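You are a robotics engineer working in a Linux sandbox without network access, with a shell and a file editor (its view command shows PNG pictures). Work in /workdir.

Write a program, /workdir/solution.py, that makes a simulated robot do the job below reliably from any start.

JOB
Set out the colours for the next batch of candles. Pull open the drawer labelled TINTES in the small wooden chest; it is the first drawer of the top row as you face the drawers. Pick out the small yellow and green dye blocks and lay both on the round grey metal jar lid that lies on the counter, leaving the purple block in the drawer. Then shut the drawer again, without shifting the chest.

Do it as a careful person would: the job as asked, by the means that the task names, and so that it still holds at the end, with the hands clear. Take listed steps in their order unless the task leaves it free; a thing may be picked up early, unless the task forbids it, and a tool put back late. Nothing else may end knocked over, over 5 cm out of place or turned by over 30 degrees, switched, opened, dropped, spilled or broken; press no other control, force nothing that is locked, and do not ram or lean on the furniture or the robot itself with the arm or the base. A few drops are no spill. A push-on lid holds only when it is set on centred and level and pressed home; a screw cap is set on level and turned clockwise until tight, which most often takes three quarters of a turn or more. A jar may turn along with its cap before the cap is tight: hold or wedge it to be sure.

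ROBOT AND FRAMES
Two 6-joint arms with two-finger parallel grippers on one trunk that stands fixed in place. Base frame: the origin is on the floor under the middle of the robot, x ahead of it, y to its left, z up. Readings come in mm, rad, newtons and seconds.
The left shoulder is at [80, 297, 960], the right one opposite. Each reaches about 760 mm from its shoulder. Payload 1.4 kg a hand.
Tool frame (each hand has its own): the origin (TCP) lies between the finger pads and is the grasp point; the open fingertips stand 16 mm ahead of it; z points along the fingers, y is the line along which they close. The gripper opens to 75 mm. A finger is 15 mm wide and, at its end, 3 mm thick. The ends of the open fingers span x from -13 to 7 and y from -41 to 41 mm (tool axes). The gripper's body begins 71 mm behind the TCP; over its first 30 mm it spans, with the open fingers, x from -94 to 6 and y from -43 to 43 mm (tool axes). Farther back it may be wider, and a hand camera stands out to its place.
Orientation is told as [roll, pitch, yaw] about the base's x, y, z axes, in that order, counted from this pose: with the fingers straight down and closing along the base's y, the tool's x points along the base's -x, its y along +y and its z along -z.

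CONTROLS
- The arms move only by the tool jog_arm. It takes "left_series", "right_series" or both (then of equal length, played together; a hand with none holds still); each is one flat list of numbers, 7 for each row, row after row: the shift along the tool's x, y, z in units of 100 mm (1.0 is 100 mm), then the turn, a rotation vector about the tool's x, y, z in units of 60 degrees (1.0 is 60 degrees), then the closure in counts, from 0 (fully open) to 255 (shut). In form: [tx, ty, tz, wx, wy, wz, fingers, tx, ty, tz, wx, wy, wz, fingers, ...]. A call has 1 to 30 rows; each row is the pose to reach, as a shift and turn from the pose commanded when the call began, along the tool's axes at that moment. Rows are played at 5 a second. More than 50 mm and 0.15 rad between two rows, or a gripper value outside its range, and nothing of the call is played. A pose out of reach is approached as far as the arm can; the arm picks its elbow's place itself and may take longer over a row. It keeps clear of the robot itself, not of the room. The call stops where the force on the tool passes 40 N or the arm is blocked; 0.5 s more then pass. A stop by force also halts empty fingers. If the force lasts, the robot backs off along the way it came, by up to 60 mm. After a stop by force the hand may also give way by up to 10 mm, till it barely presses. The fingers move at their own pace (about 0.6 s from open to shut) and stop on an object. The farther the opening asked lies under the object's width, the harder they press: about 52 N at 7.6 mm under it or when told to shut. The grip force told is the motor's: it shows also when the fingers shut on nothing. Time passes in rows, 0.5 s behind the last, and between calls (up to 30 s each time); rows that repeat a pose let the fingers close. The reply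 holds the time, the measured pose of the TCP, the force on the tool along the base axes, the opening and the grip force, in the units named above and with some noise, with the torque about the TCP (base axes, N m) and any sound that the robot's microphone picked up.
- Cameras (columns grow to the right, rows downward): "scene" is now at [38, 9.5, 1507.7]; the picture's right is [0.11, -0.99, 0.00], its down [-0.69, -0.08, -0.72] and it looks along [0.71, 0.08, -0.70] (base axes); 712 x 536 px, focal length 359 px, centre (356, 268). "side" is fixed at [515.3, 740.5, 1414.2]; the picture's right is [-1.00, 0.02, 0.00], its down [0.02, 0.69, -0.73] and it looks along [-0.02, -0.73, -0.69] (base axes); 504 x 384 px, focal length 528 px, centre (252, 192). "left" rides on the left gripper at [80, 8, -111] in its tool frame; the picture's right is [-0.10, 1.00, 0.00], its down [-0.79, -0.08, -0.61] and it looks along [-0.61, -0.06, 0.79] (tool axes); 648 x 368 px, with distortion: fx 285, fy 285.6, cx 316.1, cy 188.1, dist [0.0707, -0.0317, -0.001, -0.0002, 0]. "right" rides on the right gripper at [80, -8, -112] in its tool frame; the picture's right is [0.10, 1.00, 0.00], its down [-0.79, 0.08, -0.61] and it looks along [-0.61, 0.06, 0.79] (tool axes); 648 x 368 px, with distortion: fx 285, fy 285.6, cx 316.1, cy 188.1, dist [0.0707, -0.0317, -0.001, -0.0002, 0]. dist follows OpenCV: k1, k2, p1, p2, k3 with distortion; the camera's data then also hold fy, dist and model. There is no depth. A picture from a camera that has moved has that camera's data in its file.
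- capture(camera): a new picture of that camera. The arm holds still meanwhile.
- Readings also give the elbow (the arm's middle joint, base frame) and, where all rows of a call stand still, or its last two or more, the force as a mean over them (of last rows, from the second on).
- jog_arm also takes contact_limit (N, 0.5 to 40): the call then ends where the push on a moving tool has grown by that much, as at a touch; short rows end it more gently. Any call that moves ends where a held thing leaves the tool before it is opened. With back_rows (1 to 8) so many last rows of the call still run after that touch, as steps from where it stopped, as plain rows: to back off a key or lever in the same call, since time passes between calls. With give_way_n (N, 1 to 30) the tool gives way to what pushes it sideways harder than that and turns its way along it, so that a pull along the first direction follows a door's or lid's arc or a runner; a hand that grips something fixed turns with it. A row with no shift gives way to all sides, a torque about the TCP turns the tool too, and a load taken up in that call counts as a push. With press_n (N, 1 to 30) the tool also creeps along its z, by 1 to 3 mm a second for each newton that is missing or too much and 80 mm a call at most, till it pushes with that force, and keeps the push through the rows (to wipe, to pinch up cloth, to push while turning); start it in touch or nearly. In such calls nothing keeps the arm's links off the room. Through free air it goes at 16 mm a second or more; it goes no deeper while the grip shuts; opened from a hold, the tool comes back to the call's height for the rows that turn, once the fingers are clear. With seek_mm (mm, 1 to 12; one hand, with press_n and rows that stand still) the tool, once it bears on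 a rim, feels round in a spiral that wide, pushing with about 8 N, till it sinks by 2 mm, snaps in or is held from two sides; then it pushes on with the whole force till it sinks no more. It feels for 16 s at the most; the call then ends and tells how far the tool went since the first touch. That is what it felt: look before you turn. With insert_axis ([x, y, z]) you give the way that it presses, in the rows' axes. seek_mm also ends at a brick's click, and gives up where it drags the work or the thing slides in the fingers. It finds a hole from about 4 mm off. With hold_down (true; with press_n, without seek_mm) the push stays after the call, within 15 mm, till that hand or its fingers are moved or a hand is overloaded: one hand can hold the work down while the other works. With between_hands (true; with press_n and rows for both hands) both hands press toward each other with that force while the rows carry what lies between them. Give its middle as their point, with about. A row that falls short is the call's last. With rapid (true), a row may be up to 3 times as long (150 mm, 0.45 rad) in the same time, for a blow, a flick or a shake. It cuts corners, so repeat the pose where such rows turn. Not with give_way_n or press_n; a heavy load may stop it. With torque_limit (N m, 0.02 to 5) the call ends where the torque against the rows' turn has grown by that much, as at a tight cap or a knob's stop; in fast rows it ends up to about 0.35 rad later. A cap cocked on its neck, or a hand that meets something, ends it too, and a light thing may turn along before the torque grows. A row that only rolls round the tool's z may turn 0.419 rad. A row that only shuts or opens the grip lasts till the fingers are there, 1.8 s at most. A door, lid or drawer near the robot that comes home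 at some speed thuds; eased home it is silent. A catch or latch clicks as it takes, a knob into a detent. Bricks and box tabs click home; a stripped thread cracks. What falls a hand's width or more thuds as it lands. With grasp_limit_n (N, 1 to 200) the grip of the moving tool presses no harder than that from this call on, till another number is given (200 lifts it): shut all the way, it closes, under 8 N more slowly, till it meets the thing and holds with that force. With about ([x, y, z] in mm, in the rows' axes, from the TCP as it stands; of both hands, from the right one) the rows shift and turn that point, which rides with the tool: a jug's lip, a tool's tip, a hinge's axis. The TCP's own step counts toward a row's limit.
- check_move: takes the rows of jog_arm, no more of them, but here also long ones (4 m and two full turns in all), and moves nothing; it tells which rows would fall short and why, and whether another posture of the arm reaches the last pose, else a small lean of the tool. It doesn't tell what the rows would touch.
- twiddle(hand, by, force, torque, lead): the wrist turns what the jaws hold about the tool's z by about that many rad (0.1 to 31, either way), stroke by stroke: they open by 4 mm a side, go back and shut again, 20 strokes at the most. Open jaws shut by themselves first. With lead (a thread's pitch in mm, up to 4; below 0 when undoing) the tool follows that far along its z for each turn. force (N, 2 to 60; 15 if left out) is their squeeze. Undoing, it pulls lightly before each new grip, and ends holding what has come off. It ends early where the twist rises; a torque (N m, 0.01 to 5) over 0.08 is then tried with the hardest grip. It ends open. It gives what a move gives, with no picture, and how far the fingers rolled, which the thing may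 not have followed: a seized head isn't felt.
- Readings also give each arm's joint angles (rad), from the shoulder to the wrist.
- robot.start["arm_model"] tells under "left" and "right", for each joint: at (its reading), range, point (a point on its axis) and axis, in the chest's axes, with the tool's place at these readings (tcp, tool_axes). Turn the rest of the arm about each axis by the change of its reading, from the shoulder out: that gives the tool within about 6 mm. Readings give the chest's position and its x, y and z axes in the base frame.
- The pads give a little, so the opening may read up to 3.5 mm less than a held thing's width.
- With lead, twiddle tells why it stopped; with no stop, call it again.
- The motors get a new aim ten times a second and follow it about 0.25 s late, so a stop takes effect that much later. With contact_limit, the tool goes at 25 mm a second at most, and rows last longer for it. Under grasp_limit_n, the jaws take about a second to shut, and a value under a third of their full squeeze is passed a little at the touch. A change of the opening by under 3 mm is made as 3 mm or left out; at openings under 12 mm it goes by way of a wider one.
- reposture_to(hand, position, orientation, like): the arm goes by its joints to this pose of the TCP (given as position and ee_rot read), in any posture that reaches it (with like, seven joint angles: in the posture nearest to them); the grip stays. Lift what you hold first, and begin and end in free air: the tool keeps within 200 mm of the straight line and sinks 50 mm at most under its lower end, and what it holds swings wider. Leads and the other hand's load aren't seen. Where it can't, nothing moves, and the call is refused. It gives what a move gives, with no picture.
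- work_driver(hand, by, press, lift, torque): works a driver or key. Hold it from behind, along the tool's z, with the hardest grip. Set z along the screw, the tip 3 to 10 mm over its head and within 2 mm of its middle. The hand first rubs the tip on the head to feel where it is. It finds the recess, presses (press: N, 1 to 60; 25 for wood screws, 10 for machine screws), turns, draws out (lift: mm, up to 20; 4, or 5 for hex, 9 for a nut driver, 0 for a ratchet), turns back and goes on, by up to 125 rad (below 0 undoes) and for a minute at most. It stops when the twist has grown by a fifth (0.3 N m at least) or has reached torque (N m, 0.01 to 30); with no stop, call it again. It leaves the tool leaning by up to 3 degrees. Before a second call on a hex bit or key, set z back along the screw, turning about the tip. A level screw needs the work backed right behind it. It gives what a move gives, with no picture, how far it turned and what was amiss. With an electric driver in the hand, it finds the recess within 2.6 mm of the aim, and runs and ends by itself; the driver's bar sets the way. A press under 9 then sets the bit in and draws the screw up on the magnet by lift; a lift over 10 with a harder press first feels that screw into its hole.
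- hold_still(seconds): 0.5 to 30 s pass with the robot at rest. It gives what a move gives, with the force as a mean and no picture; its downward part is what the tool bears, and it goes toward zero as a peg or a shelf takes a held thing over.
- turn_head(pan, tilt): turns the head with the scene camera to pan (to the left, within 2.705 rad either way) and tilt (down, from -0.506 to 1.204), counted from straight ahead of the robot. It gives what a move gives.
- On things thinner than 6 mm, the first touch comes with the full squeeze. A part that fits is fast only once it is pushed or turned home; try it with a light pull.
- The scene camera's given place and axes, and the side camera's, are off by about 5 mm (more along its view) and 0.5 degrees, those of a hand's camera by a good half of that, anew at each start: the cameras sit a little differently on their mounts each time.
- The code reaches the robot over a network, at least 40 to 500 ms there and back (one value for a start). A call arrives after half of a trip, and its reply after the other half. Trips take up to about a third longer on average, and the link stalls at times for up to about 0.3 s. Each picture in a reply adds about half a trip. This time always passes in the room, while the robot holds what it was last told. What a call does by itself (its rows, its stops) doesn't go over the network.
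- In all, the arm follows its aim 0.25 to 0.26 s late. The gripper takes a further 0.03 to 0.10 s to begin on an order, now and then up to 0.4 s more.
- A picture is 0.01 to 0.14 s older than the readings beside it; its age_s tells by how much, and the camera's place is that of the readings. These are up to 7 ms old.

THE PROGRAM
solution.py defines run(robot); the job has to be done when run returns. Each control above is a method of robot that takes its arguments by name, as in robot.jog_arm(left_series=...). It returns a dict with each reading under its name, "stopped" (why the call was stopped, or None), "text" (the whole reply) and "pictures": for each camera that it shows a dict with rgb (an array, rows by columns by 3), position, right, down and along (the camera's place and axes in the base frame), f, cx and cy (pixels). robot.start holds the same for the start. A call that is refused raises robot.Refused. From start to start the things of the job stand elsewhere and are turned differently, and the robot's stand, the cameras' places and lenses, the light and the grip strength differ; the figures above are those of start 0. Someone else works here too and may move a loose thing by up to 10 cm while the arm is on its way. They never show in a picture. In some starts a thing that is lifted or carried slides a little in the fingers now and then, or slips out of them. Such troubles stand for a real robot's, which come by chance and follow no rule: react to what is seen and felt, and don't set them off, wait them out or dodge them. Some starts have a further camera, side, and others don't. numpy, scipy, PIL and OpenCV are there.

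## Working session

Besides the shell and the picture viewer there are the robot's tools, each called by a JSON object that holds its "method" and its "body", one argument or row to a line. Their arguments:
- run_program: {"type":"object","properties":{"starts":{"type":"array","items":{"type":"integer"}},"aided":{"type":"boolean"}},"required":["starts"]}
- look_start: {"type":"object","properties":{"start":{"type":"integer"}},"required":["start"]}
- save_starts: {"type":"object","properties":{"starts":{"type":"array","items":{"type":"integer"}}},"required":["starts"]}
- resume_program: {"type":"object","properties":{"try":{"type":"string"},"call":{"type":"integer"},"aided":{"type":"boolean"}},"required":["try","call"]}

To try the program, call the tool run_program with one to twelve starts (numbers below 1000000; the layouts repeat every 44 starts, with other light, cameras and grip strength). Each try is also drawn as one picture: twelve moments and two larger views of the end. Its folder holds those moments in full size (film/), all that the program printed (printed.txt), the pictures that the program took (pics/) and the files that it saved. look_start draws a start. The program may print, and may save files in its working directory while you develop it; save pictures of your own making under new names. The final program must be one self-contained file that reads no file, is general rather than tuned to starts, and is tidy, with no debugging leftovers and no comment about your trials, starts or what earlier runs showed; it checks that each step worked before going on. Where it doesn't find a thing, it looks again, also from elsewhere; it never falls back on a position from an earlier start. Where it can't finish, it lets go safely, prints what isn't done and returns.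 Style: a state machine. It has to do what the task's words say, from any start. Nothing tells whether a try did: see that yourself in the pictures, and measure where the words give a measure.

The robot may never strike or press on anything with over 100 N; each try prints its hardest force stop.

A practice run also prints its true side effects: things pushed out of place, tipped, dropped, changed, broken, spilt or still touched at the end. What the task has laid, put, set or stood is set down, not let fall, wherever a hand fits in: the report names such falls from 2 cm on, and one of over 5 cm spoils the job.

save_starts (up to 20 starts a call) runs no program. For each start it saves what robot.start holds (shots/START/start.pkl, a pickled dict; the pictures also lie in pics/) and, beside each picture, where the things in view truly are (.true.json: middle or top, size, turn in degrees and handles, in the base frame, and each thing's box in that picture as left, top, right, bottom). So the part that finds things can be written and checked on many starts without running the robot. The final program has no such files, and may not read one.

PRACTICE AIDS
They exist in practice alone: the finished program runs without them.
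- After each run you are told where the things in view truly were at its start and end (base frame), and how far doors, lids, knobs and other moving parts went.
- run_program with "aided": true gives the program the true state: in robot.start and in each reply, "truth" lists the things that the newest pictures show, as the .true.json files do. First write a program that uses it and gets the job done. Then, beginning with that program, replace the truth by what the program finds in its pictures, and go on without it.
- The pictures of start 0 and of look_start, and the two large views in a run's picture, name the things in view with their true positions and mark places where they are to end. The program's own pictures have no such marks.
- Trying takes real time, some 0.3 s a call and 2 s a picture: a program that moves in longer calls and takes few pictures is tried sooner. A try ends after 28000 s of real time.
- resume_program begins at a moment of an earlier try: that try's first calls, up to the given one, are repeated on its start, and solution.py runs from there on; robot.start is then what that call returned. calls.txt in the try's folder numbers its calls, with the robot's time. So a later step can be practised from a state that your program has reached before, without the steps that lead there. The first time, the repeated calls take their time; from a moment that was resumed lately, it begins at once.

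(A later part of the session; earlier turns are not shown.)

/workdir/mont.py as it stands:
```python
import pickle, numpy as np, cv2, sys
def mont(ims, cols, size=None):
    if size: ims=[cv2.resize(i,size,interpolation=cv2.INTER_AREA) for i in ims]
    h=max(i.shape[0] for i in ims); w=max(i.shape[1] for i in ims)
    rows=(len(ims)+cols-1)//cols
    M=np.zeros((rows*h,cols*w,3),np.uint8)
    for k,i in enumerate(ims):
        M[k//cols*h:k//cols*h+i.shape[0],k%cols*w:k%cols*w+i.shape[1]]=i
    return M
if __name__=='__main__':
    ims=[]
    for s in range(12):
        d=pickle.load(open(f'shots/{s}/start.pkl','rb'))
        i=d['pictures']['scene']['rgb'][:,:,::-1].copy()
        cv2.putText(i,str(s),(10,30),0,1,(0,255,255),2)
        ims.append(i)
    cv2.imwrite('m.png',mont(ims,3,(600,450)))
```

View /workdir/m.png

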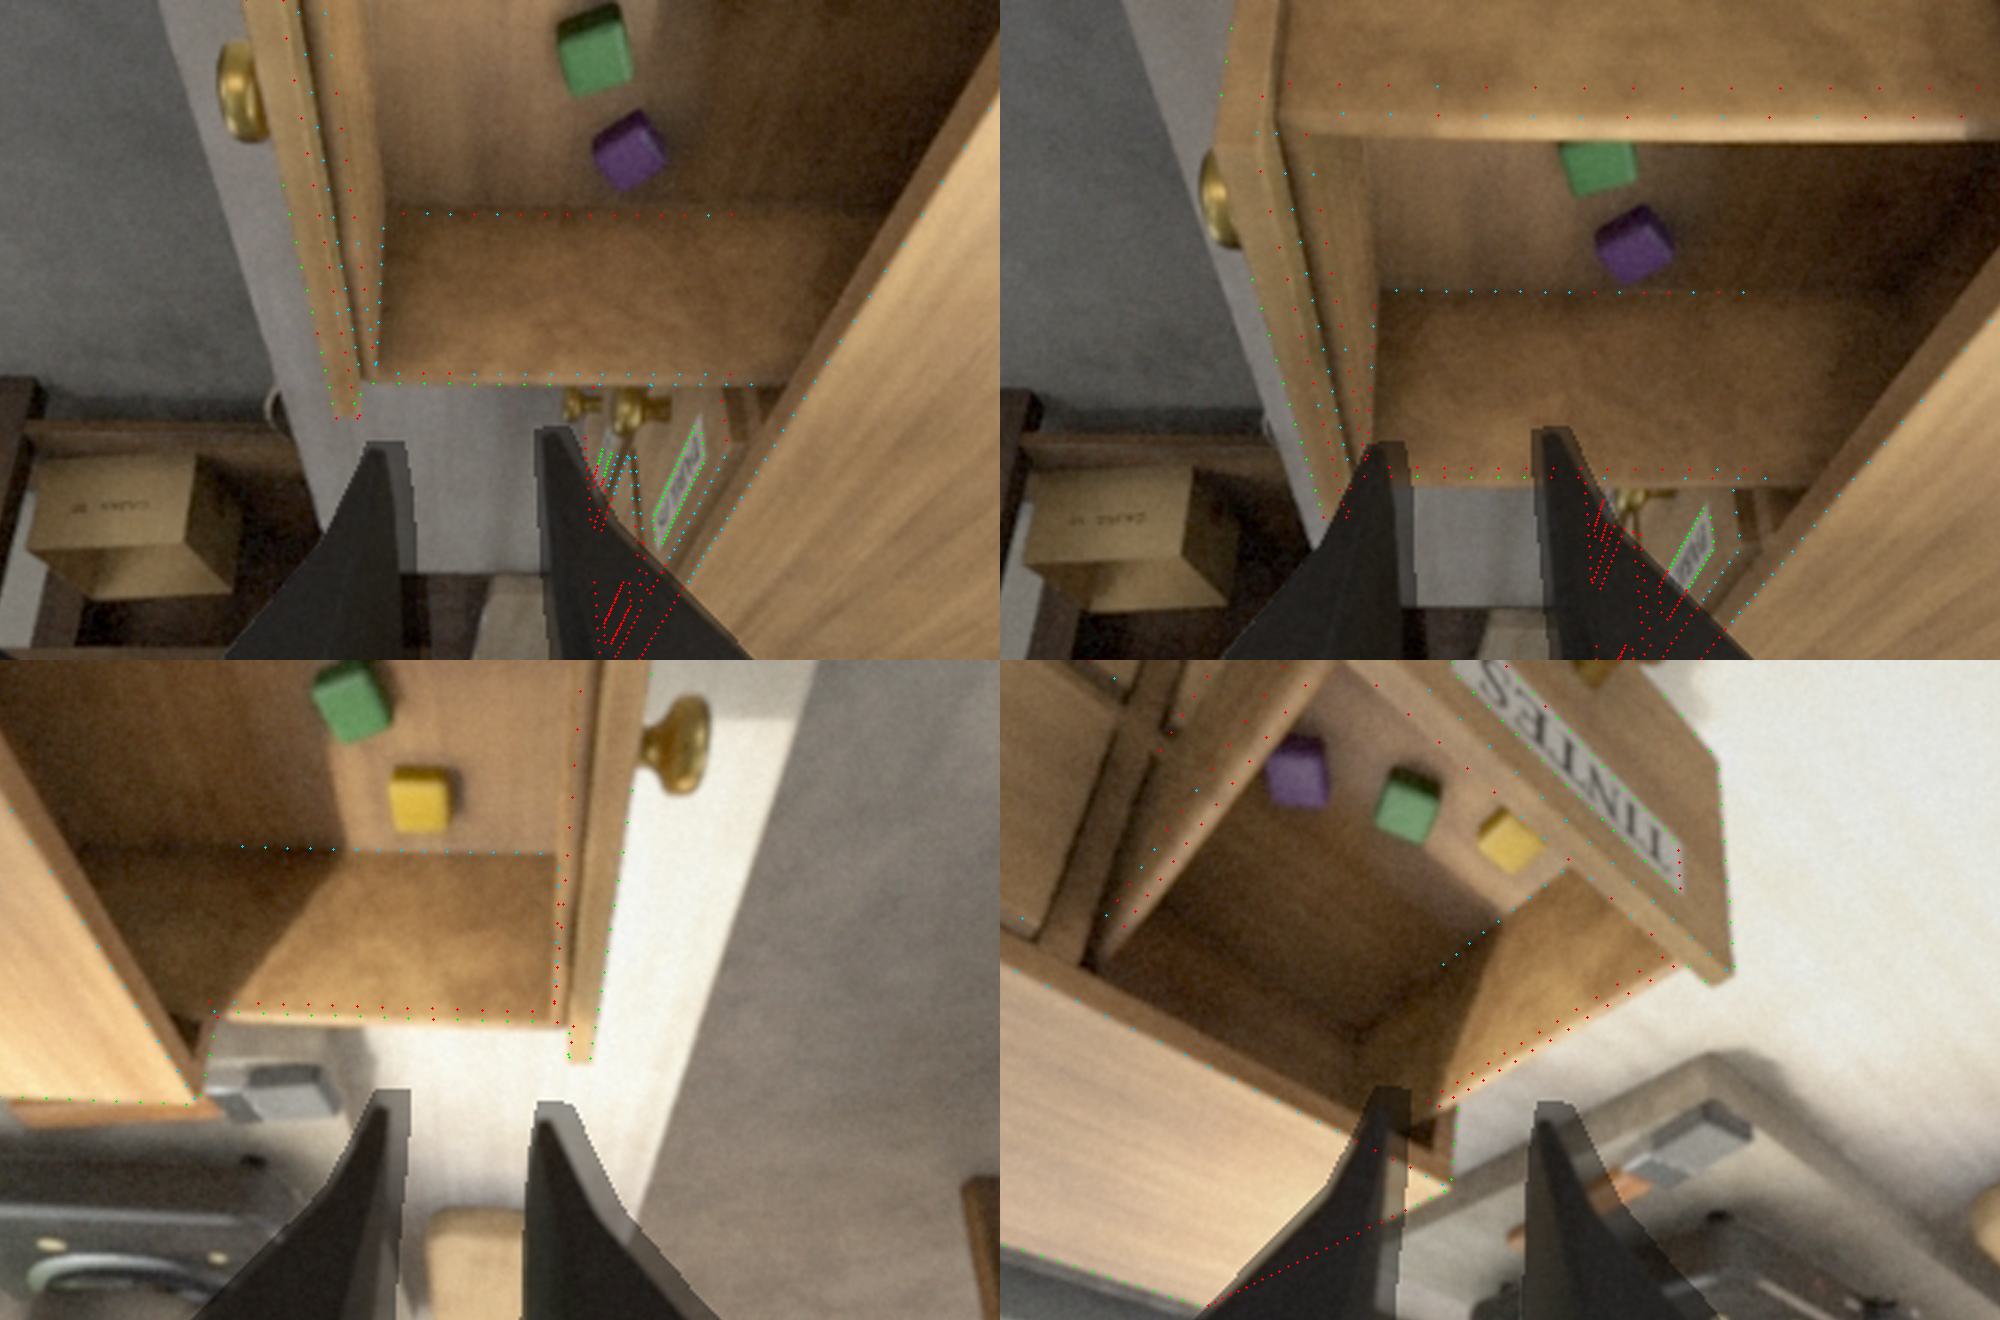

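```bash
cd /workdir; ls; ls src runs; cat src/a_base.py src/b_chest.py
```

```text
an1.pkl
an1.py
an2.py
ba.py
dev.py
e1.py
e2.py
e3.py
e4.py
e5.py
ff0.npy
fitfinger.py
kin.py
lay.py
lib0.py
m.png
m2.png
mont.py
pics
plan0.py
reach.py
runs
shots
show.py
solution.py
src
start0
t1.py
t2.py
t3.py
t4.py
t5.py
t6.py
t7.py
t8.py
t9.py
tab.py
tour17.png
tour23.png
tour28.png
tour5.png
tour7.png
tour84.png
vis.py
zoom.py
runs:
004_start2
005_start2
006_start17
007_start17
007_start23
007_start28
007_start5
007_start7
007_start84
008_start23

src:
a_base.py
b_chest.py
c_hand.py
d_things.py
import cv2
import numpy as np
from scipy.spatial.transform import Rotation

UP = np.array([0.0, 0.0, 1.0])
FINGERS_DOWN = np.diag([-1.0, 1.0, -1.0])


def turn(rotvec):
    return Rotation.from_rotvec(rotvec).as_matrix()


def turn_between(a, b):
    """Rotation vector that takes the axes a to the axes b."""
    return Rotation.from_matrix(b @ a.T).as_rotvec()


def hand_axes(yaw, pitch, roll=0.0):
    """Tool axes for a heading, a lean about the closing line (below 0: forward) and a slope of that line."""
    angles = np.stack(np.broadcast_arrays(yaw, roll, pitch), -1)
    return Rotation.from_euler("ZXY", angles, degrees=True).as_matrix() @ FINGERS_DOWN


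def unit(v):
    return v / np.maximum(np.linalg.norm(v, axis=-1, keepdims=True), 1e-9)


class Pose:
    """A frame: its origin p and its axes, the columns of R."""

    def __init__(self, p, R):
        self.p, self.R = np.array(p, float), np.array(R, float)

    def __matmul__(self, other):
        return Pose(self.p + self.R @ other.p, self.R @ other.R)

    def inverse(self):
        return Pose(-self.R.T @ self.p, self.R.T)

    def outward(self, points):
        return np.asarray(points, float) @ self.R.T + self.p

    def inward(self, points):
        return (np.asarray(points, float) - self.p) @ self.R

    def shifted(self, by):
        return Pose(self.p + by, self.R)

    def nudged(self, d):
        return Pose(self.p + d[:3], turn(d[3:6]) @ self.R)

    def way_to(self, other):
        return np.r_[other.p - self.p, turn_between(self.R, other.R)]


class View:
    """A picture with its lens; pose is the camera's (x right, y down, z along)."""

    def __init__(self, picture):
        self.rgb = np.asarray(picture["rgb"], np.float32)
        u, _, v = np.linalg.svd(np.array([picture["right"], picture["down"], picture["along"]], float).T)
        self.pose = Pose(picture["position"], u @ v)
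        self.f = np.array([picture["f"], picture.get("fy", picture["f"])], float)
        self.centre = np.array([picture["cx"], picture["cy"]], float) - 0.5
        self.dist = np.array(picture.get("dist", np.zeros(5)), float)
        self.free = np.ones(self.rgb.shape[:2], np.float32)

    def distort(self, xy):
        k1, k2, p1, p2, k3 = self.dist[:5]
        x, y = xy[..., 0], xy[..., 1]
        r2 = np.minimum(x * x + y * y, 2.5)
        gain = 1 + r2 * (k1 + r2 * (k2 + r2 * k3))
        return np.stack([x * gain + 2 * p1 * x * y + p2 * (r2 + 2 * x * x),
                         y * gain + p1 * (r2 + 2 * y * y) + 2 * p2 * x * y], -1)

    def project(self, points, pose=None):
        q = (pose or self.pose).inward(points)
        uv = self.distort(q[..., :2] / np.maximum(q[..., 2:], 1.0)) * self.f + self.centre
        return np.where(q[..., 2:] > 15, uv, -1e4)

    def rays(self, uv, pose=None):
        seen = (np.asarray(uv, float) - self.centre) / self.f
        xy = seen
        for _ in range(6):
            xy = xy + seen - self.distort(xy)
        return unit(np.concatenate([xy, np.ones_like(xy[..., :1])], -1)) @ (pose or self.pose).R.T

    def on_level(self, uv, z):
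        """Where the rays through these pixels meet the height z."""
        d = self.rays(uv)
        return self.pose.p + d * ((z - self.pose.p[2]) / np.minimum(d[..., 2:], -1e-3))

    def sees(self, uv):
        return sample(self.free, uv) > 0.99


def sample(image, uv):
    """Bilinear values of an image at any array of pixel places; 0 outside it."""
    flat = np.asarray(uv, np.float32).reshape(-1, 2)
    padded = np.zeros((max(1, -(-len(flat) // 1024)) * 1024, 2), np.float32)
    padded[:len(flat)] = flat
    values = cv2.remap(image, padded.reshape(-1, 1024, 2), None, cv2.INTER_LINEAR)
    return values.reshape((-1,) + image.shape[2:])[:len(flat)].reshape(np.shape(uv)[:-1] + image.shape[2:])


def blur(image, sigma):
    return cv2.GaussianBlur(image, (0, 0), sigma)


# The chest's own frame: origin on the counter under the middle of its front, x into it, y to the left.
COUNTER_Z = 720.0
CHEST_BOX = ([0, -165, 0], [150, 165, 162])
COLUMN, ROW = 107.33, 77.0
DRAWER_Y, DRAWER_FLOOR, DRAWER_RIM, DRAWER_HALF = COLUMN, 90.0, 140.5, 44.0
KNOB = np.array([-18.0, DRAWER_Y, 108.0])
NOTHING, WOOD, LABEL, BRASS = 0, 1, 2, 3


def chest_parts(opening):
    """Boxes (low corner, high corner, material, whether it rides with the dye drawer)."""
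    parts = [(*CHEST_BOX, WOOD, False)]
    for column in (-1, 0, 1):
        for row in (0, 1):
            y, z, rides = column * COLUMN, row * ROW, (column, row) == (1, 1)
            parts += [([-4, y - 48.4, z + 9.3], [1, y + 48.4, z + 75.5], WOOD, rides),
                      ([-4.1, y - 30, z + 53], [-4, y + 30, z + 67], LABEL, rides),
                      ([-22, y - 9, z + 22], [-13, y + 9, z + 40], BRASS, rides),
                      ([-13, y - 4.5, z + 26.5], [-4, y + 4.5, z + 35.5], BRASS, rides)]
    y, half, rim = DRAWER_Y, DRAWER_HALF, DRAWER_RIM
    parts += [([1, y + half, 86], [130, y + half + 4, rim], WOOD, True),
              ([1, y - half - 4, 86], [130, y - half, rim], WOOD, True),
              ([1, y - half, 86], [5, y + half, rim], WOOD, True),
              ([1, y - half, 86], [130, y + half, DRAWER_FLOOR], WOOD, True)]
    low, high, material, rides = (np.array(column, float) for column in zip(*parts))
    out = rides[:, None] * [opening, 0, 0]
    return low - out, high - out, material.astype(int), rides


def cast(origin, rays, low, high):
    """For each ray: the distance to the first box, that box (-1 if none) and the axis of the face met."""
    inverse = 1 / np.where(np.abs(rays) < 1e-9, 1e-9, rays)[:, None, :]
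    a, b = (low - origin) * inverse, (high - origin) * inverse
    entry = np.minimum(a, b)
    near, far = entry.max(-1), np.maximum(a, b).min(-1)
    near = np.where((near < far) & (near > 0), near, 1e9)
    box, every = near.argmin(1), np.arange(len(rays))
    distance = near[every, box]
    return distance, np.where(distance < 1e9, box, -1), entry[every, box].argmax(-1)


def box_edges(low, high, spacing):
    """Points along the edges of boxes, with their directions and the boxes that they belong to."""
    points, tangents, owners = [], [], []
    for box, (lo, hi) in enumerate(zip(low, high)):
        for axis in range(3):
            count = int((hi[axis] - lo[axis]) / spacing[box])
            if count < 2:
                continue
            j, k = (axis + 1) % 3, (axis + 2) % 3
            for a in (lo[j], hi[j])[:1 + int(hi[j] - lo[j] > 1)]:
                for b in (lo[k], hi[k])[:1 + int(hi[k] - lo[k] > 1)]:
                    edge = np.zeros((count, 3))
                    edge[:, axis] = lo[axis] + (np.arange(count) + 0.5) / count * (hi[axis] - lo[axis])
                    edge[:, j], edge[:, k] = a, b
                    points.append(edge)
                    tangents.append(np.tile(np.eye(3)[axis], (count, 1)))
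                    owners.append(np.full(count, box))
    return np.concatenate(points), np.concatenate(tangents), np.concatenate(owners)


def woodness(rgb):
    """High on the chest's orange wood, low on the counter, the labels and the robot."""
    return np.clip((rgb[..., 0] - rgb[..., 2]) / (rgb[..., 0] + rgb[..., 2] + 10), 0.05, 0.45)


class Outline:
    """The chest's edges that a camera at `pose` (chest frame) sees, and how they move in the picture
    with seven numbers: the camera's shift and turn, and the drawer's opening."""

    def __init__(self, view, pose, opening, side=2.0):
        low, high, material, rides = chest_parts(opening)
        spacing = np.select([material == LABEL, material == BRASS], [3.0, 1e3], 6.0)
        points, tangents, owner = box_edges(low, high, spacing)
        reach = np.linalg.norm(points - pose.p, axis=1)
        uv = view.project(points, pose)
        along = view.project(points + tangents, pose) - uv
        normal = unit(along[:, ::-1] * [1, -1])
        keep = (cast(pose.p, unit(points - pose.p), low, high)[0] > reach - 0.6) & (uv[:, 0] > -1e3)
        keep &= np.linalg.norm(along, axis=1) * reach > 0.25 * view.f[0]
        points, owner, uv, normal = points[keep], owner[keep], uv[keep], normal[keep]
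        (d0, b0, f0), (d1, b1, f1) = (cast(pose.p, view.rays(uv + s * side * normal, pose), low, high)
                                      for s in (-1, 1))
        m0, m1 = (np.where(b < 0, NOTHING, material[b]) for b in (b0, b1))
        sign = (m1 == WOOD).astype(float) - (m0 == WOOD)
        label = material[owner] == LABEL
        crease = (m0 == WOOD) & (m1 == WOOD) & ((f0 != f1) | (np.abs(d0 - d1) > 25))
        keep = ((sign != 0) | crease) & (m0 != BRASS) & (m1 != BRASS) & (label == ((m0 == LABEL) | (m1 == LABEL)))
        self.points, self.uv, self.normal = points[keep], uv[keep], normal[keep]
        self.sign, self.label, self.rides = sign[keep], label[keep], rides[owner[keep]]
        steps = np.diag([0.1, 0.1, 0.1, 1e-3, 1e-3, 1e-3, 0.1])
        self.motion = np.stack([(view.project(self.points - self.rides[:, None] * [d[6], 0, 0], pose.nudged(d))
                                 - self.uv) / d.sum() for d in steps], -1)


def wood_flux(view, uv, inward, sigma):
    """How much the wood begins at these pixels, going along `inward`."""
    wood = blur(woodness(blur(view.rgb, 0.6)), sigma)
    slope = np.dstack(np.gradient(wood)[::-1]) * (view.free[..., None] * 2.5 * sigma)
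    return (sample(slope.astype(np.float32), uv) * inward).sum(-1)


def search_outline(view, pose, opening, spread):
    """Coarse match of the outline to the picture: a random search that narrows round its best draws."""
    random = np.random.default_rng(0)
    line = Outline(view, pose, opening)
    use = np.flatnonzero(line.sign)
    if len(use) < 20:
        return np.zeros(7)
    use = random.permutation(use)[:260]
    uv, motion, inward = line.uv[use], line.motion[use], (line.normal * line.sign[:, None])[use]
    weight = np.linalg.inv(spread)
    mean, cover = np.zeros(7), spread
    for sigma in (6, 5, 4, 3, 2.5, 2, 1.5):
        draws = random.multivariate_normal(mean, cover, 1500)
        score = wood_flux(view, uv + (motion @ draws.T).transpose(2, 0, 1), inward, sigma).sum(1)
        score -= 0.15 * ((draws @ weight) * draws).sum(1)
        best = draws[np.argsort(-score)[:50]]
        mean, cover = best.mean(0), 1.5 * np.cov(best.T) + 1e-4 * spread
    return mean


def edge_offsets(view, uv, normal, reach, rise=None):
    """Offset along the normal and strength of the clearest edge near each pixel.
    Where `rise` is not 0, only an edge whose blue rises with that sign counts."""
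    steps = np.arange(-reach - 1, reach + 1.01, 0.5)
    along = normal[:, ::-1] * [1, -1]
    places = uv[:, None] + steps[:, None] * normal[:, None]
    profile = np.mean([sample(view.rgb, places + s * along[:, None]) for s in (-1.5, -0.5, 0.5, 1.5)], 0)
    slope = (profile[:, 3:] - profile[:, :-3]) / (profile.mean(1, keepdims=True) + 12)
    strength = np.linalg.norm(slope, axis=-1)
    if rise is not None:
        strength = np.where(rise[:, None] != 0, np.maximum(1.5 * rise[:, None] * slope[..., 2], 0), strength)
    middle = (steps[3:] + steps[:-3]) / 2
    inner = strength[:, 1:-1]
    peaks = inner * (inner >= strength[:, :-2]) * (inner >= strength[:, 2:])
    i = (peaks * np.exp(-0.5 * (middle[1:-1] / reach) ** 2)).argmax(1) + 1
    every = np.arange(len(uv))
    a, b, c = (strength[every, i + k] for k in (-1, 0, 1))
    offset = middle[i] + 0.5 * np.clip(0.5 * (c - a) / np.maximum(2 * b - a - c, 1e-6), -1, 1)
    return offset, peaks[every, i - 1] * view.sees(places).all(1)


class Match:
    """The chest's outline fitted to a picture: the camera's pose in the chest's frame, the opening,
    what the picture tells about these seven numbers, and the share of the edges that was found."""

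    def __init__(self, view, pose, opening, spread, search=True):
        weight = np.linalg.inv(spread)
        total = search_outline(view, pose, opening, spread) if search else np.zeros(7)
        for reach, width in ((4, 2.5), (3, 1.5), (2.5, 1.0), (2, 0.8), (2, 0.7)):
            line = Outline(view, pose.nudged(total), opening + total[6])
            offset, strength = edge_offsets(view, line.uv, line.normal, reach, -line.sign * line.label)
            rows = (line.motion * line.normal[..., None]).sum(1)
            trust = np.clip((strength - 0.08) / 0.25, 0, 1) * np.where(line.sign != 0, 1.0, 0.5)
            step = np.zeros(7)
            for _ in range(6):
                w = trust / (1 + ((offset - rows @ step) / width) ** 2) ** 2
                told = (rows.T * w) @ rows
                pull = (rows.T * w) @ offset
                step = np.linalg.solve(told + weight, pull - weight @ total)
            total = total + step
        self.pose, self.opening = pose.nudged(total), opening + total[6]
        self.told, self.pull = told, pull - told @ step
        self.line = line
        self.found = (np.abs(offset - rows @ step) < 1.0) & (strength > 0.12)
        expected = (line.sign != 0) & view.sees(line.uv)
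        self.count = int((self.found & expected).sum())
        self.share = self.count / max(expected.sum(), 1)
```

```bash
cd /workdir; cat src/c_hand.py src/d_things.py dev.py vis.py
```

```text
# The fingers in the tool's frame: at each z, the x of the back edge and the thickness.
TIP_Z, FINGER_FRONT = 16.0, 6.5
FINGER_PROFILE = np.array([(16, -4.6, 2.7), (8, -10.2, 3.8), (2, -15.6, 4.9), (-4, -21, 6.0), (-12, -28.3, 7.4),
                           (-19, -34.7, 10.3), (-25, -40.2, 12.8), (-30, -45, 14.9), (-35, -50, 17), (-40, -58, 19),
                           (-46, -71.5, 21.5), (-52, -89, 23.5), (-58, -92, 24), (-66, -94, 24)])
# A finger's outline as its own camera sees it: the line's ends (y from the pad), the way inward, its samples.
FINGER_OUTLINE = [((6.5, 2.9, 13.2), (6.5, 7.2, -11), (0, -1, 0), 12),
                  ((6.5, 7.8, -13), (6.5, 21.2, -45.1), (0, -1, 0), 10),
                  ((-5.5, 0, 13.2), (-19, 0.1, -1.8), (0, 1, 0), 8),
                  ((-20.8, 0.2, -3.8), (-35, 1.2, -19.3), (0, 1, 0), 5),
                  ((-3, 0, 14.2), (4.8, 0, 14.2), (0, 1, 0), 4),
                  ((6.5, 0.9, 14.2), (6.5, 1.8, 14.2), (-1, 0, 0), 4)]


def mask_own_hand(view, mount, gap):
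    """Marks the pixels that the hand hides from its own camera; mount is the camera's pose on the tool."""
    hidden = np.zeros(view.free.shape, np.uint8)
    z, back, thick = FINGER_PROFILE.T
    for side in (-1, 1):
        rings = np.stack([np.stack(np.broadcast_arrays(x, side * (gap / 2 + y), z), -1)
                          for x in (FINGER_FRONT, back) for y in (0.0, thick)], 1)
        for pair in zip(rings, rings[1:]):
            corners = view.project(np.concatenate(pair), mount).astype(np.int32)
            cv2.fillConvexPoly(hidden, cv2.convexHull(corners), 1)
    body = [(x, y, z) for x in (FINGER_FRONT + 4, -40) for y in (-48, 48) for z in (-58, -100)]
    body += [(FINGER_FRONT + 4, side * (gap / 2 + 24), z) for side in (-1, 1) for z in (-58, -80)]
    cv2.fillConvexPoly(hidden, cv2.convexHull(view.project(body, mount).astype(np.int32)), 1)
    view.free = 1.0 - cv2.dilate(hidden, np.ones((7, 7), np.uint8)).astype(np.float32)


class Mount:
    """The hand camera's true place on the tool, told by where the fingers show in its first pictures."""

    def __init__(self, nominal):
        self.nominal = self.pose = nominal
        across, along = np.arange(-7, 7.1, 0.4), np.arange(-13, 13.1, 0.8)
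        shifts = np.stack(np.meshgrid(across, across, along, indexing="ij"), -1)
        self.shifts = shifts @ nominal.R.T
        self.score = -0.15 * ((shifts / [1.7, 1.7, 3.6]) ** 2).sum(-1)
        self.pictures = 0

    def learn(self, view, gap):
        if self.pictures >= 6 or gap < 20:
            return
        self.pictures += 1
        rgb = blur(view.rgb, 0.7)
        value = rgb.max(-1) + 0.7 * (rgb[..., 0] - rgb[..., 2]).clip(0)
        contrast = cv2.morphologyEx(value, cv2.MORPH_GRADIENT, np.ones((7, 7)))
        slope = np.dstack(np.gradient(value)[::-1]) * (2.5 / (blur(contrast, 2.0) + 25))[..., None]
        for side in (-1, 1):
            for start, end, inward, count in FINGER_OUTLINE:
                line = (np.linspace(start, end, count) + [0, gap / 2, 0]) * [1, side, 1]
                first, last, inside = view.project([line[0], line[-1], line[0] + np.multiply(inward, [1, side, 1])],
                                                   self.nominal)
                normal = unit((last - first)[::-1] * [1, -1])
                rise = (slope @ normal * np.sign((first - inside) @ normal)).clip(0).astype(np.float32)
                for point in line:
                    self.score += sample(rise, view.project(point - self.shifts, self.nominal))
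        weight = np.exp(self.score - self.score.max())
        self.pose = self.nominal.shifted(np.tensordot(weight, self.shifts, 3) / weight.sum())


LID_RADIUS, LID_HEIGHT = 35.7, 12.0
BLOCK_WIDTH, BLOCK_HEIGHT = 14.0, 8.0
FLAT = np.array([BLOCK_WIDTH, BLOCK_WIDTH, BLOCK_HEIGHT])
ON_EDGE = np.array([BLOCK_WIDTH, BLOCK_HEIGHT, BLOCK_WIDTH])
CORNERS = np.array([(x, y, z) for x in (-0.5, 0.5) for y in (-0.5, 0.5) for z in (-0.5, 0.5)])


def circle(count):
    angles = np.arange(count) * 2 * np.pi / count
    return np.c_[np.cos(angles), np.sin(angles), 0 * angles]


def level_grid(centre, half, step):
    """Points of a level square grid, as rows along x and columns along y."""
    x, y = np.meshgrid(*(np.arange(-h, h + step / 2, step) for h in np.broadcast_to(half, 2)), indexing="ij")
    return np.dstack([x, y, 0 * x]) + centre


def search_chest(view, opening):
    """The likeliest poses of the chest in a wide picture: wood where it should be, none on the labels or around."""
    wood = blur(woodness(blur(view.rgb, 0.6)), 1.2) - 0.05
    inside = [(x, y, 162) for x in (15, 75, 135) for y in np.linspace(-150, 150, 6)]
    inside += [(-4, y, z) for y in np.linspace(-145, 145, 4) for z in (18, 95)]
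    labels = [(-4 - opening * (c == r == 1), c * COLUMN + y, 60 + r * ROW)
              for c in (-1, 0, 1) for r in (0, 1) for y in (-22, 22)]
    outside = [(x, y, z) for x, z in ((-35, 0), (168, 162)) for y in np.linspace(-150, 150, 6)]
    outside += [(x, y, z) for x, z in ((0, 10), (140, 162)) for y in (-185, 185)]
    places = level_grid([560, -100, COUNTER_Z], [320, 500], 8.0).reshape(-1, 3)
    found = []
    for yaw in np.radians(np.arange(-42, 43, 6)):
        axes, score = turn(UP * yaw), 0
        for points, weight in ((inside, 1.0), (labels, -0.5), (outside, -0.5)):
            score += weight * sample(wood, view.project(places[:, None] + np.array(points) @ axes.T)).mean(1)
        found.append((score.max(), Pose(places[score.argmax()], axes)))
    return [pose for _, pose in sorted(found, key=lambda item: -item[0])[:3]]


def search_lid(view, centre, half, shown):
    """The place near `centre` that looks most like the lid's grey round top, and how much (0 to 1)."""
    step, rim = 2.0, int(LID_RADIUS / 2) + 3
    grid = level_grid(centre, np.add(half, rim * step), step)
    rgb = blur(sample(blur(view.rgb, 0.7), view.project(grid)), 0.7)
    known = cv2.erode(shown(grid).astype(np.float32), np.ones((3, 3)))
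    slope = np.dstack(np.gradient(np.log(rgb.mean(-1) + 15)))
    slope /= np.linalg.norm(slope, axis=-1, keepdims=True) + 0.025
    rows, columns = grid.shape[0] - 2 * rim, grid.shape[1] - 2 * rim
    score, seen, spokes = np.zeros((rows, columns)), np.zeros((rows, columns)), circle(48)[:, :2]
    for spoke in spokes:
        i, j = np.round(rim + spoke * LID_RADIUS / step).astype(int)
        window = np.s_[i:i + rows, j:j + columns]
        score += known[window] * (np.abs(slope[window] @ spoke) - np.abs(slope[window] @ (spoke[::-1] * [1, -1])))
        seen += known[window]
    colourful = blur((rgb.max(-1) - rgb.min(-1)) / (rgb.max(-1) + 20), 6)[rim:rim + rows, rim:rim + columns]
    score = score / np.maximum(seen, 0.7 * len(spokes)) - 2 * np.maximum(colourful - 0.25, 0)
    i, j = np.unravel_index(score.argmax(), score.shape)
    return grid[i + rim, j + rim], score[i, j]


def fit_lid(view, top, height_spread, shown):
    """Fits the lid's upper edge to the picture: the middle of its top, and the share of the edge found."""
    start, spokes = np.array(top, float), circle(60)
    weight = np.diag(1 / np.array([10, 10, height_spread]) ** 2)
    for reach in (3, 2.5, 2, 2):
        points = top + spokes * LID_RADIUS
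        uv = view.project(points)
        normal = unit((np.roll(uv, 1, 0) - np.roll(uv, -1, 0))[:, ::-1] * [1, -1])
        offset, strength = edge_offsets(view, uv, normal, reach)
        rows = np.stack([((view.project(points + axis) - uv) * normal).sum(1) for axis in np.eye(3)], 1)
        trust, step = np.clip((strength - 0.04) / 0.12, 0, 1) * shown(points), np.zeros(3)
        for _ in range(5):
            w = trust / (1 + (offset - rows @ step) ** 2) ** 2
            step = np.linalg.solve((rows.T * w) @ rows + weight, (rows.T * w) @ offset - weight @ (top - start))
        top = top + step
    return top, np.mean((trust > 0.2) & (np.abs(offset - rows @ step) < 1.0))


def dye_share(rgb, colour):
    """How much each pixel has this block's colour, from 0 to 1; the chest's wood has none of the three."""
    red, green, blue = np.moveaxis(rgb / (rgb.max(-1, keepdims=True) + 8), -1, 0)
    greener, redder = green - 0.55 * blue - 0.45 * red, red - green
    signs = {"yellow": [greener / 0.12, redder / 0.04 + 1.5, (red - blue) / 0.15 - 1],
             "green": [greener / 0.15, -redder / 0.08 - 0.5],
             "purple": [-greener / 0.12 - 0.3]}
    return np.clip(signs[colour], 0, 1).prod(0)


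def search_block(view, colour, floor, allowed, shown):
    """The point of the level grid `floor` on which this block seems to lie, and how clearly (0 to 1)."""
    top = floor + UP * BLOCK_HEIGHT
    step = np.linalg.norm(floor[1, 0] - floor[0, 0])
    known = shown(top).astype(np.float32)
    share = sample(dye_share(blur(view.rgb, 0.8), colour), view.project(top)) * known
    x, y = np.mgrid[-14:15, -14:15] * step
    core, ring = np.hypot(x, y) < 7, (np.hypot(x, y) > 12) & (np.hypot(x, y) < 18)
    means = [cv2.filter2D(share, -1, np.float32(k / k.sum()), borderType=cv2.BORDER_CONSTANT)
             / np.maximum(cv2.filter2D(known, -1, np.float32(k / k.sum()), borderType=cv2.BORDER_CONSTANT), least)
             for k, least in ((core, 0.5), (ring, 0.25))]
    score = (means[0] - means[1]) * allowed
    best = np.unravel_index(score.argmax(), score.shape)
    return floor[best], score[best]


def fit_block(view, colour, foot, shown):
    """Fits a block that lies near `foot`, flat or on edge: its pose, its size, and how much of its top was seen."""
    step, half = 0.5, 40
    grid = level_grid(foot + UP * BLOCK_HEIGHT, 2 * half * step, step)
    known = cv2.erode(shown(grid[::2, ::2]).astype(np.float32), np.ones((3, 3)))
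    known = cv2.resize(known, grid.shape[:2])
    rgb = sample(blur(view.rgb, 0.6), view.project(grid))
    dye = np.abs(rgb @ [-0.45, 1, -0.55]) * np.clip(4 * dye_share(rgb, colour), 0, 1)
    away = np.linalg.norm(grid[..., :2] - foot[:2], axis=-1)
    core, around = dye[(away < 7) & (known > 0.5)], dye[(away > 13) & (known > 0.5)]
    if min(len(core), len(around)) < 20:
        return None, FLAT, 0.0
    low = np.median(around)
    own = np.float32(np.clip(2 * (dye - low) / max(np.percentile(core, 70) - low, 1.0) - 1, -1, 1) * known)
    slant = (foot - view.pose.p)[:2] / (view.pose.p[2] - foot[2])
    best = (-np.inf,)
    for size, yaws, handicap in ((FLAT, range(0, 90, 3), 0), (ON_EDGE, range(0, 180, 6), 80)):
        for yaw in np.radians(yaws):
            corners = (CORNERS * (size - [1.4, 1.4, 0])) @ turn(UP * yaw).T + UP * (size[2] / 2 - BLOCK_HEIGHT)
            flat = ((corners[:, :2] + corners[:, 2:] * slant) / step + half)[:, ::-1]
            whole, top = np.zeros((2, 2 * half + 1, 2 * half + 1), np.float32)
            for mask, outline in ((whole, flat), (top, flat[1::2])):
                cv2.fillConvexPoly(mask, cv2.convexHull(np.int32(outline * 16)), 1, shift=4)
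            on_top = cv2.matchTemplate(own, top, cv2.TM_CCORR)
            score = on_top + 0.7 * cv2.matchTemplate(own.clip(0), whole - top, cv2.TM_CCORR) - handicap
            score[away[half:-half, half:-half] > 11] = -np.inf
            at = np.unravel_index(score.argmax(), score.shape)
            if score[at] > best[0]:
                middle = grid[at[0] + half, at[1] + half] + UP * (size[2] / 2 - BLOCK_HEIGHT)
                best = (score[at], Pose(middle, turn(UP * yaw)), size, on_top[at] / top.sum())
    return best[1:]
import glob,pickle,time
for _f in sorted(glob.glob('/workdir/src/[a-y]_*.py')): exec(compile(open(_f).read(),_f,'exec'))
from vis import caps
from mont import mont
np.set_printoptions(precision=2,suppress=True,linewidth=200)
def tool(st,h): return Pose(st[h+'_position'],Rotation.from_euler('xyz',st[h+'_ee_rot']).as_matrix()@FINGERS_DOWN)
def truth(run):
    T={}
    for tag,r in pickle.load(open(run+'/log.pkl','rb')):
        for t in r.get('truth',[]): T.setdefault(t['name'],t)
    return T
def true_chest(run):
    k=np.array(truth(run)['dye drawer']['handles'][0]); return Pose(k-KNOB,np.eye(3))
def draw(view,m=None,sc=1,txt=''):
    im=(255*(view.rgb[:,:,::-1]/255)**0.7).astype(np.uint8).copy()
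    im=(im*(0.6+0.4*view.free[...,None])).astype(np.uint8)
    im=cv2.resize(im,None,fx=sc,fy=sc,interpolation=cv2.INTER_CUBIC)
    if m is not None:
        for u,ok,s in zip(m.line.uv,m.found,m.line.sign):
            if abs(u).max()<2000: cv2.circle(im,tuple(((u+.5)*sc-.5).round().astype(int).tolist()),1,((0,255,0) if s else (255,200,0)) if ok else (0,0,255),-1)
    cv2.putText(im,txt,(5,im.shape[0]-8),0,0.5,(0,255,255),1)
    return im
def shower(v,ch,op):
    lo,hi,_,_=chest_parts(op); o=ch.inward(v.pose.p)
    def shown(P):
        Q=ch.inward(P).reshape(-1,3)-o
        return v.sees(v.project(P))&(cast(o,unit(Q),lo,hi)[0]>np.linalg.norm(Q,axis=1)-0.5).reshape(P.shape[:-1])
    return shown
import numpy as np, cv2, pickle
from scipy.spatial.transform import Rotation as Rot
R0=np.diag([-1.,1,-1])
np.set_printoptions(precision=2,suppress=True,linewidth=200)
def camR(p):
    R=np.array([p['right'],p['down'],p['along']],float); u,_,v=np.linalg.svd(R); return u@v
def Kof(p): return np.array([[p['f'],0,p['cx']],[0,p.get('fy',p['f']),p['cy']],[0,0,1.]]), np.array(p.get('dist',np.zeros(5)),float)
def proj(p,P,R=None,c=None):
    R=camR(p) if R is None else R; c=np.array(p['position']) if c is None else c
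    K,d=Kof(p); P=np.asarray(P,float); Q=(P.reshape(-1,3)-c)@R.T
    return cv2.projectPoints(Q,np.zeros(3),np.zeros(3),K,d)[0].reshape(P.shape[:-1]+(2,))
def pose(r,h): return np.array(r[h+'_position'],float),Rot.from_euler('xyz',r[h+'_ee_rot']).as_matrix()@R0
def caps(run):
    L=pickle.load(open(run+'/log.pkl','rb')); st={}; out=[]
    for tag,r in L:
        st={**st,**r}
        if tag[0]=='cap': out.append((tag[1],r['pictures'][tag[1]],dict(st)))
    return out
def rect(p,o,eu,ev,ur,vr,sc=5,R=None,c=None,grid=10,gam=0.55):
    u=np.arange(ur[0],ur[1],1/sc); v=np.arange(vr[0],vr[1],1/sc)
    P=o+u[None,:,None]*eu+v[:,None,None]*ev
    uv=proj(p,P,R,c).astype(np.float32)
    im=cv2.remap(p['rgb'][:,:,::-1].copy(),uv[...,0],uv[...,1],cv2.INTER_CUBIC)
    im=(255*(im/255.)**gam).astype(np.uint8)
    if grid:
      ov=im.copy()
      for g in range(-400,400,grid):
        if ur[0]<=g<ur[1]: x=int((g-ur[0])*sc); cv2.line(ov,(x,0),(x,im.shape[0]),(0,255,255) if g else (0,0,255),1); cv2.putText(im,str(g),(x+1,10),0,0.35,(0,0,255)); cv2.putText(ov,str(g),(x+1,10),0,0.35,(0,0,255))
        if vr[0]<=g<vr[1]: y=int((g-vr[0])*sc); cv2.line(ov,(0,y),(im.shape[1],y),(0,255,255) if g else (0,0,255),1); cv2.putText(im,str(g),(1,y-1),0,0.35,(0,0,255)); cv2.putText(ov,str(g),(1,y-1),0,0.35,(0,0,255))
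      im=cv2.addWeighted(im,0.65,ov,0.35,0)
    return im
```

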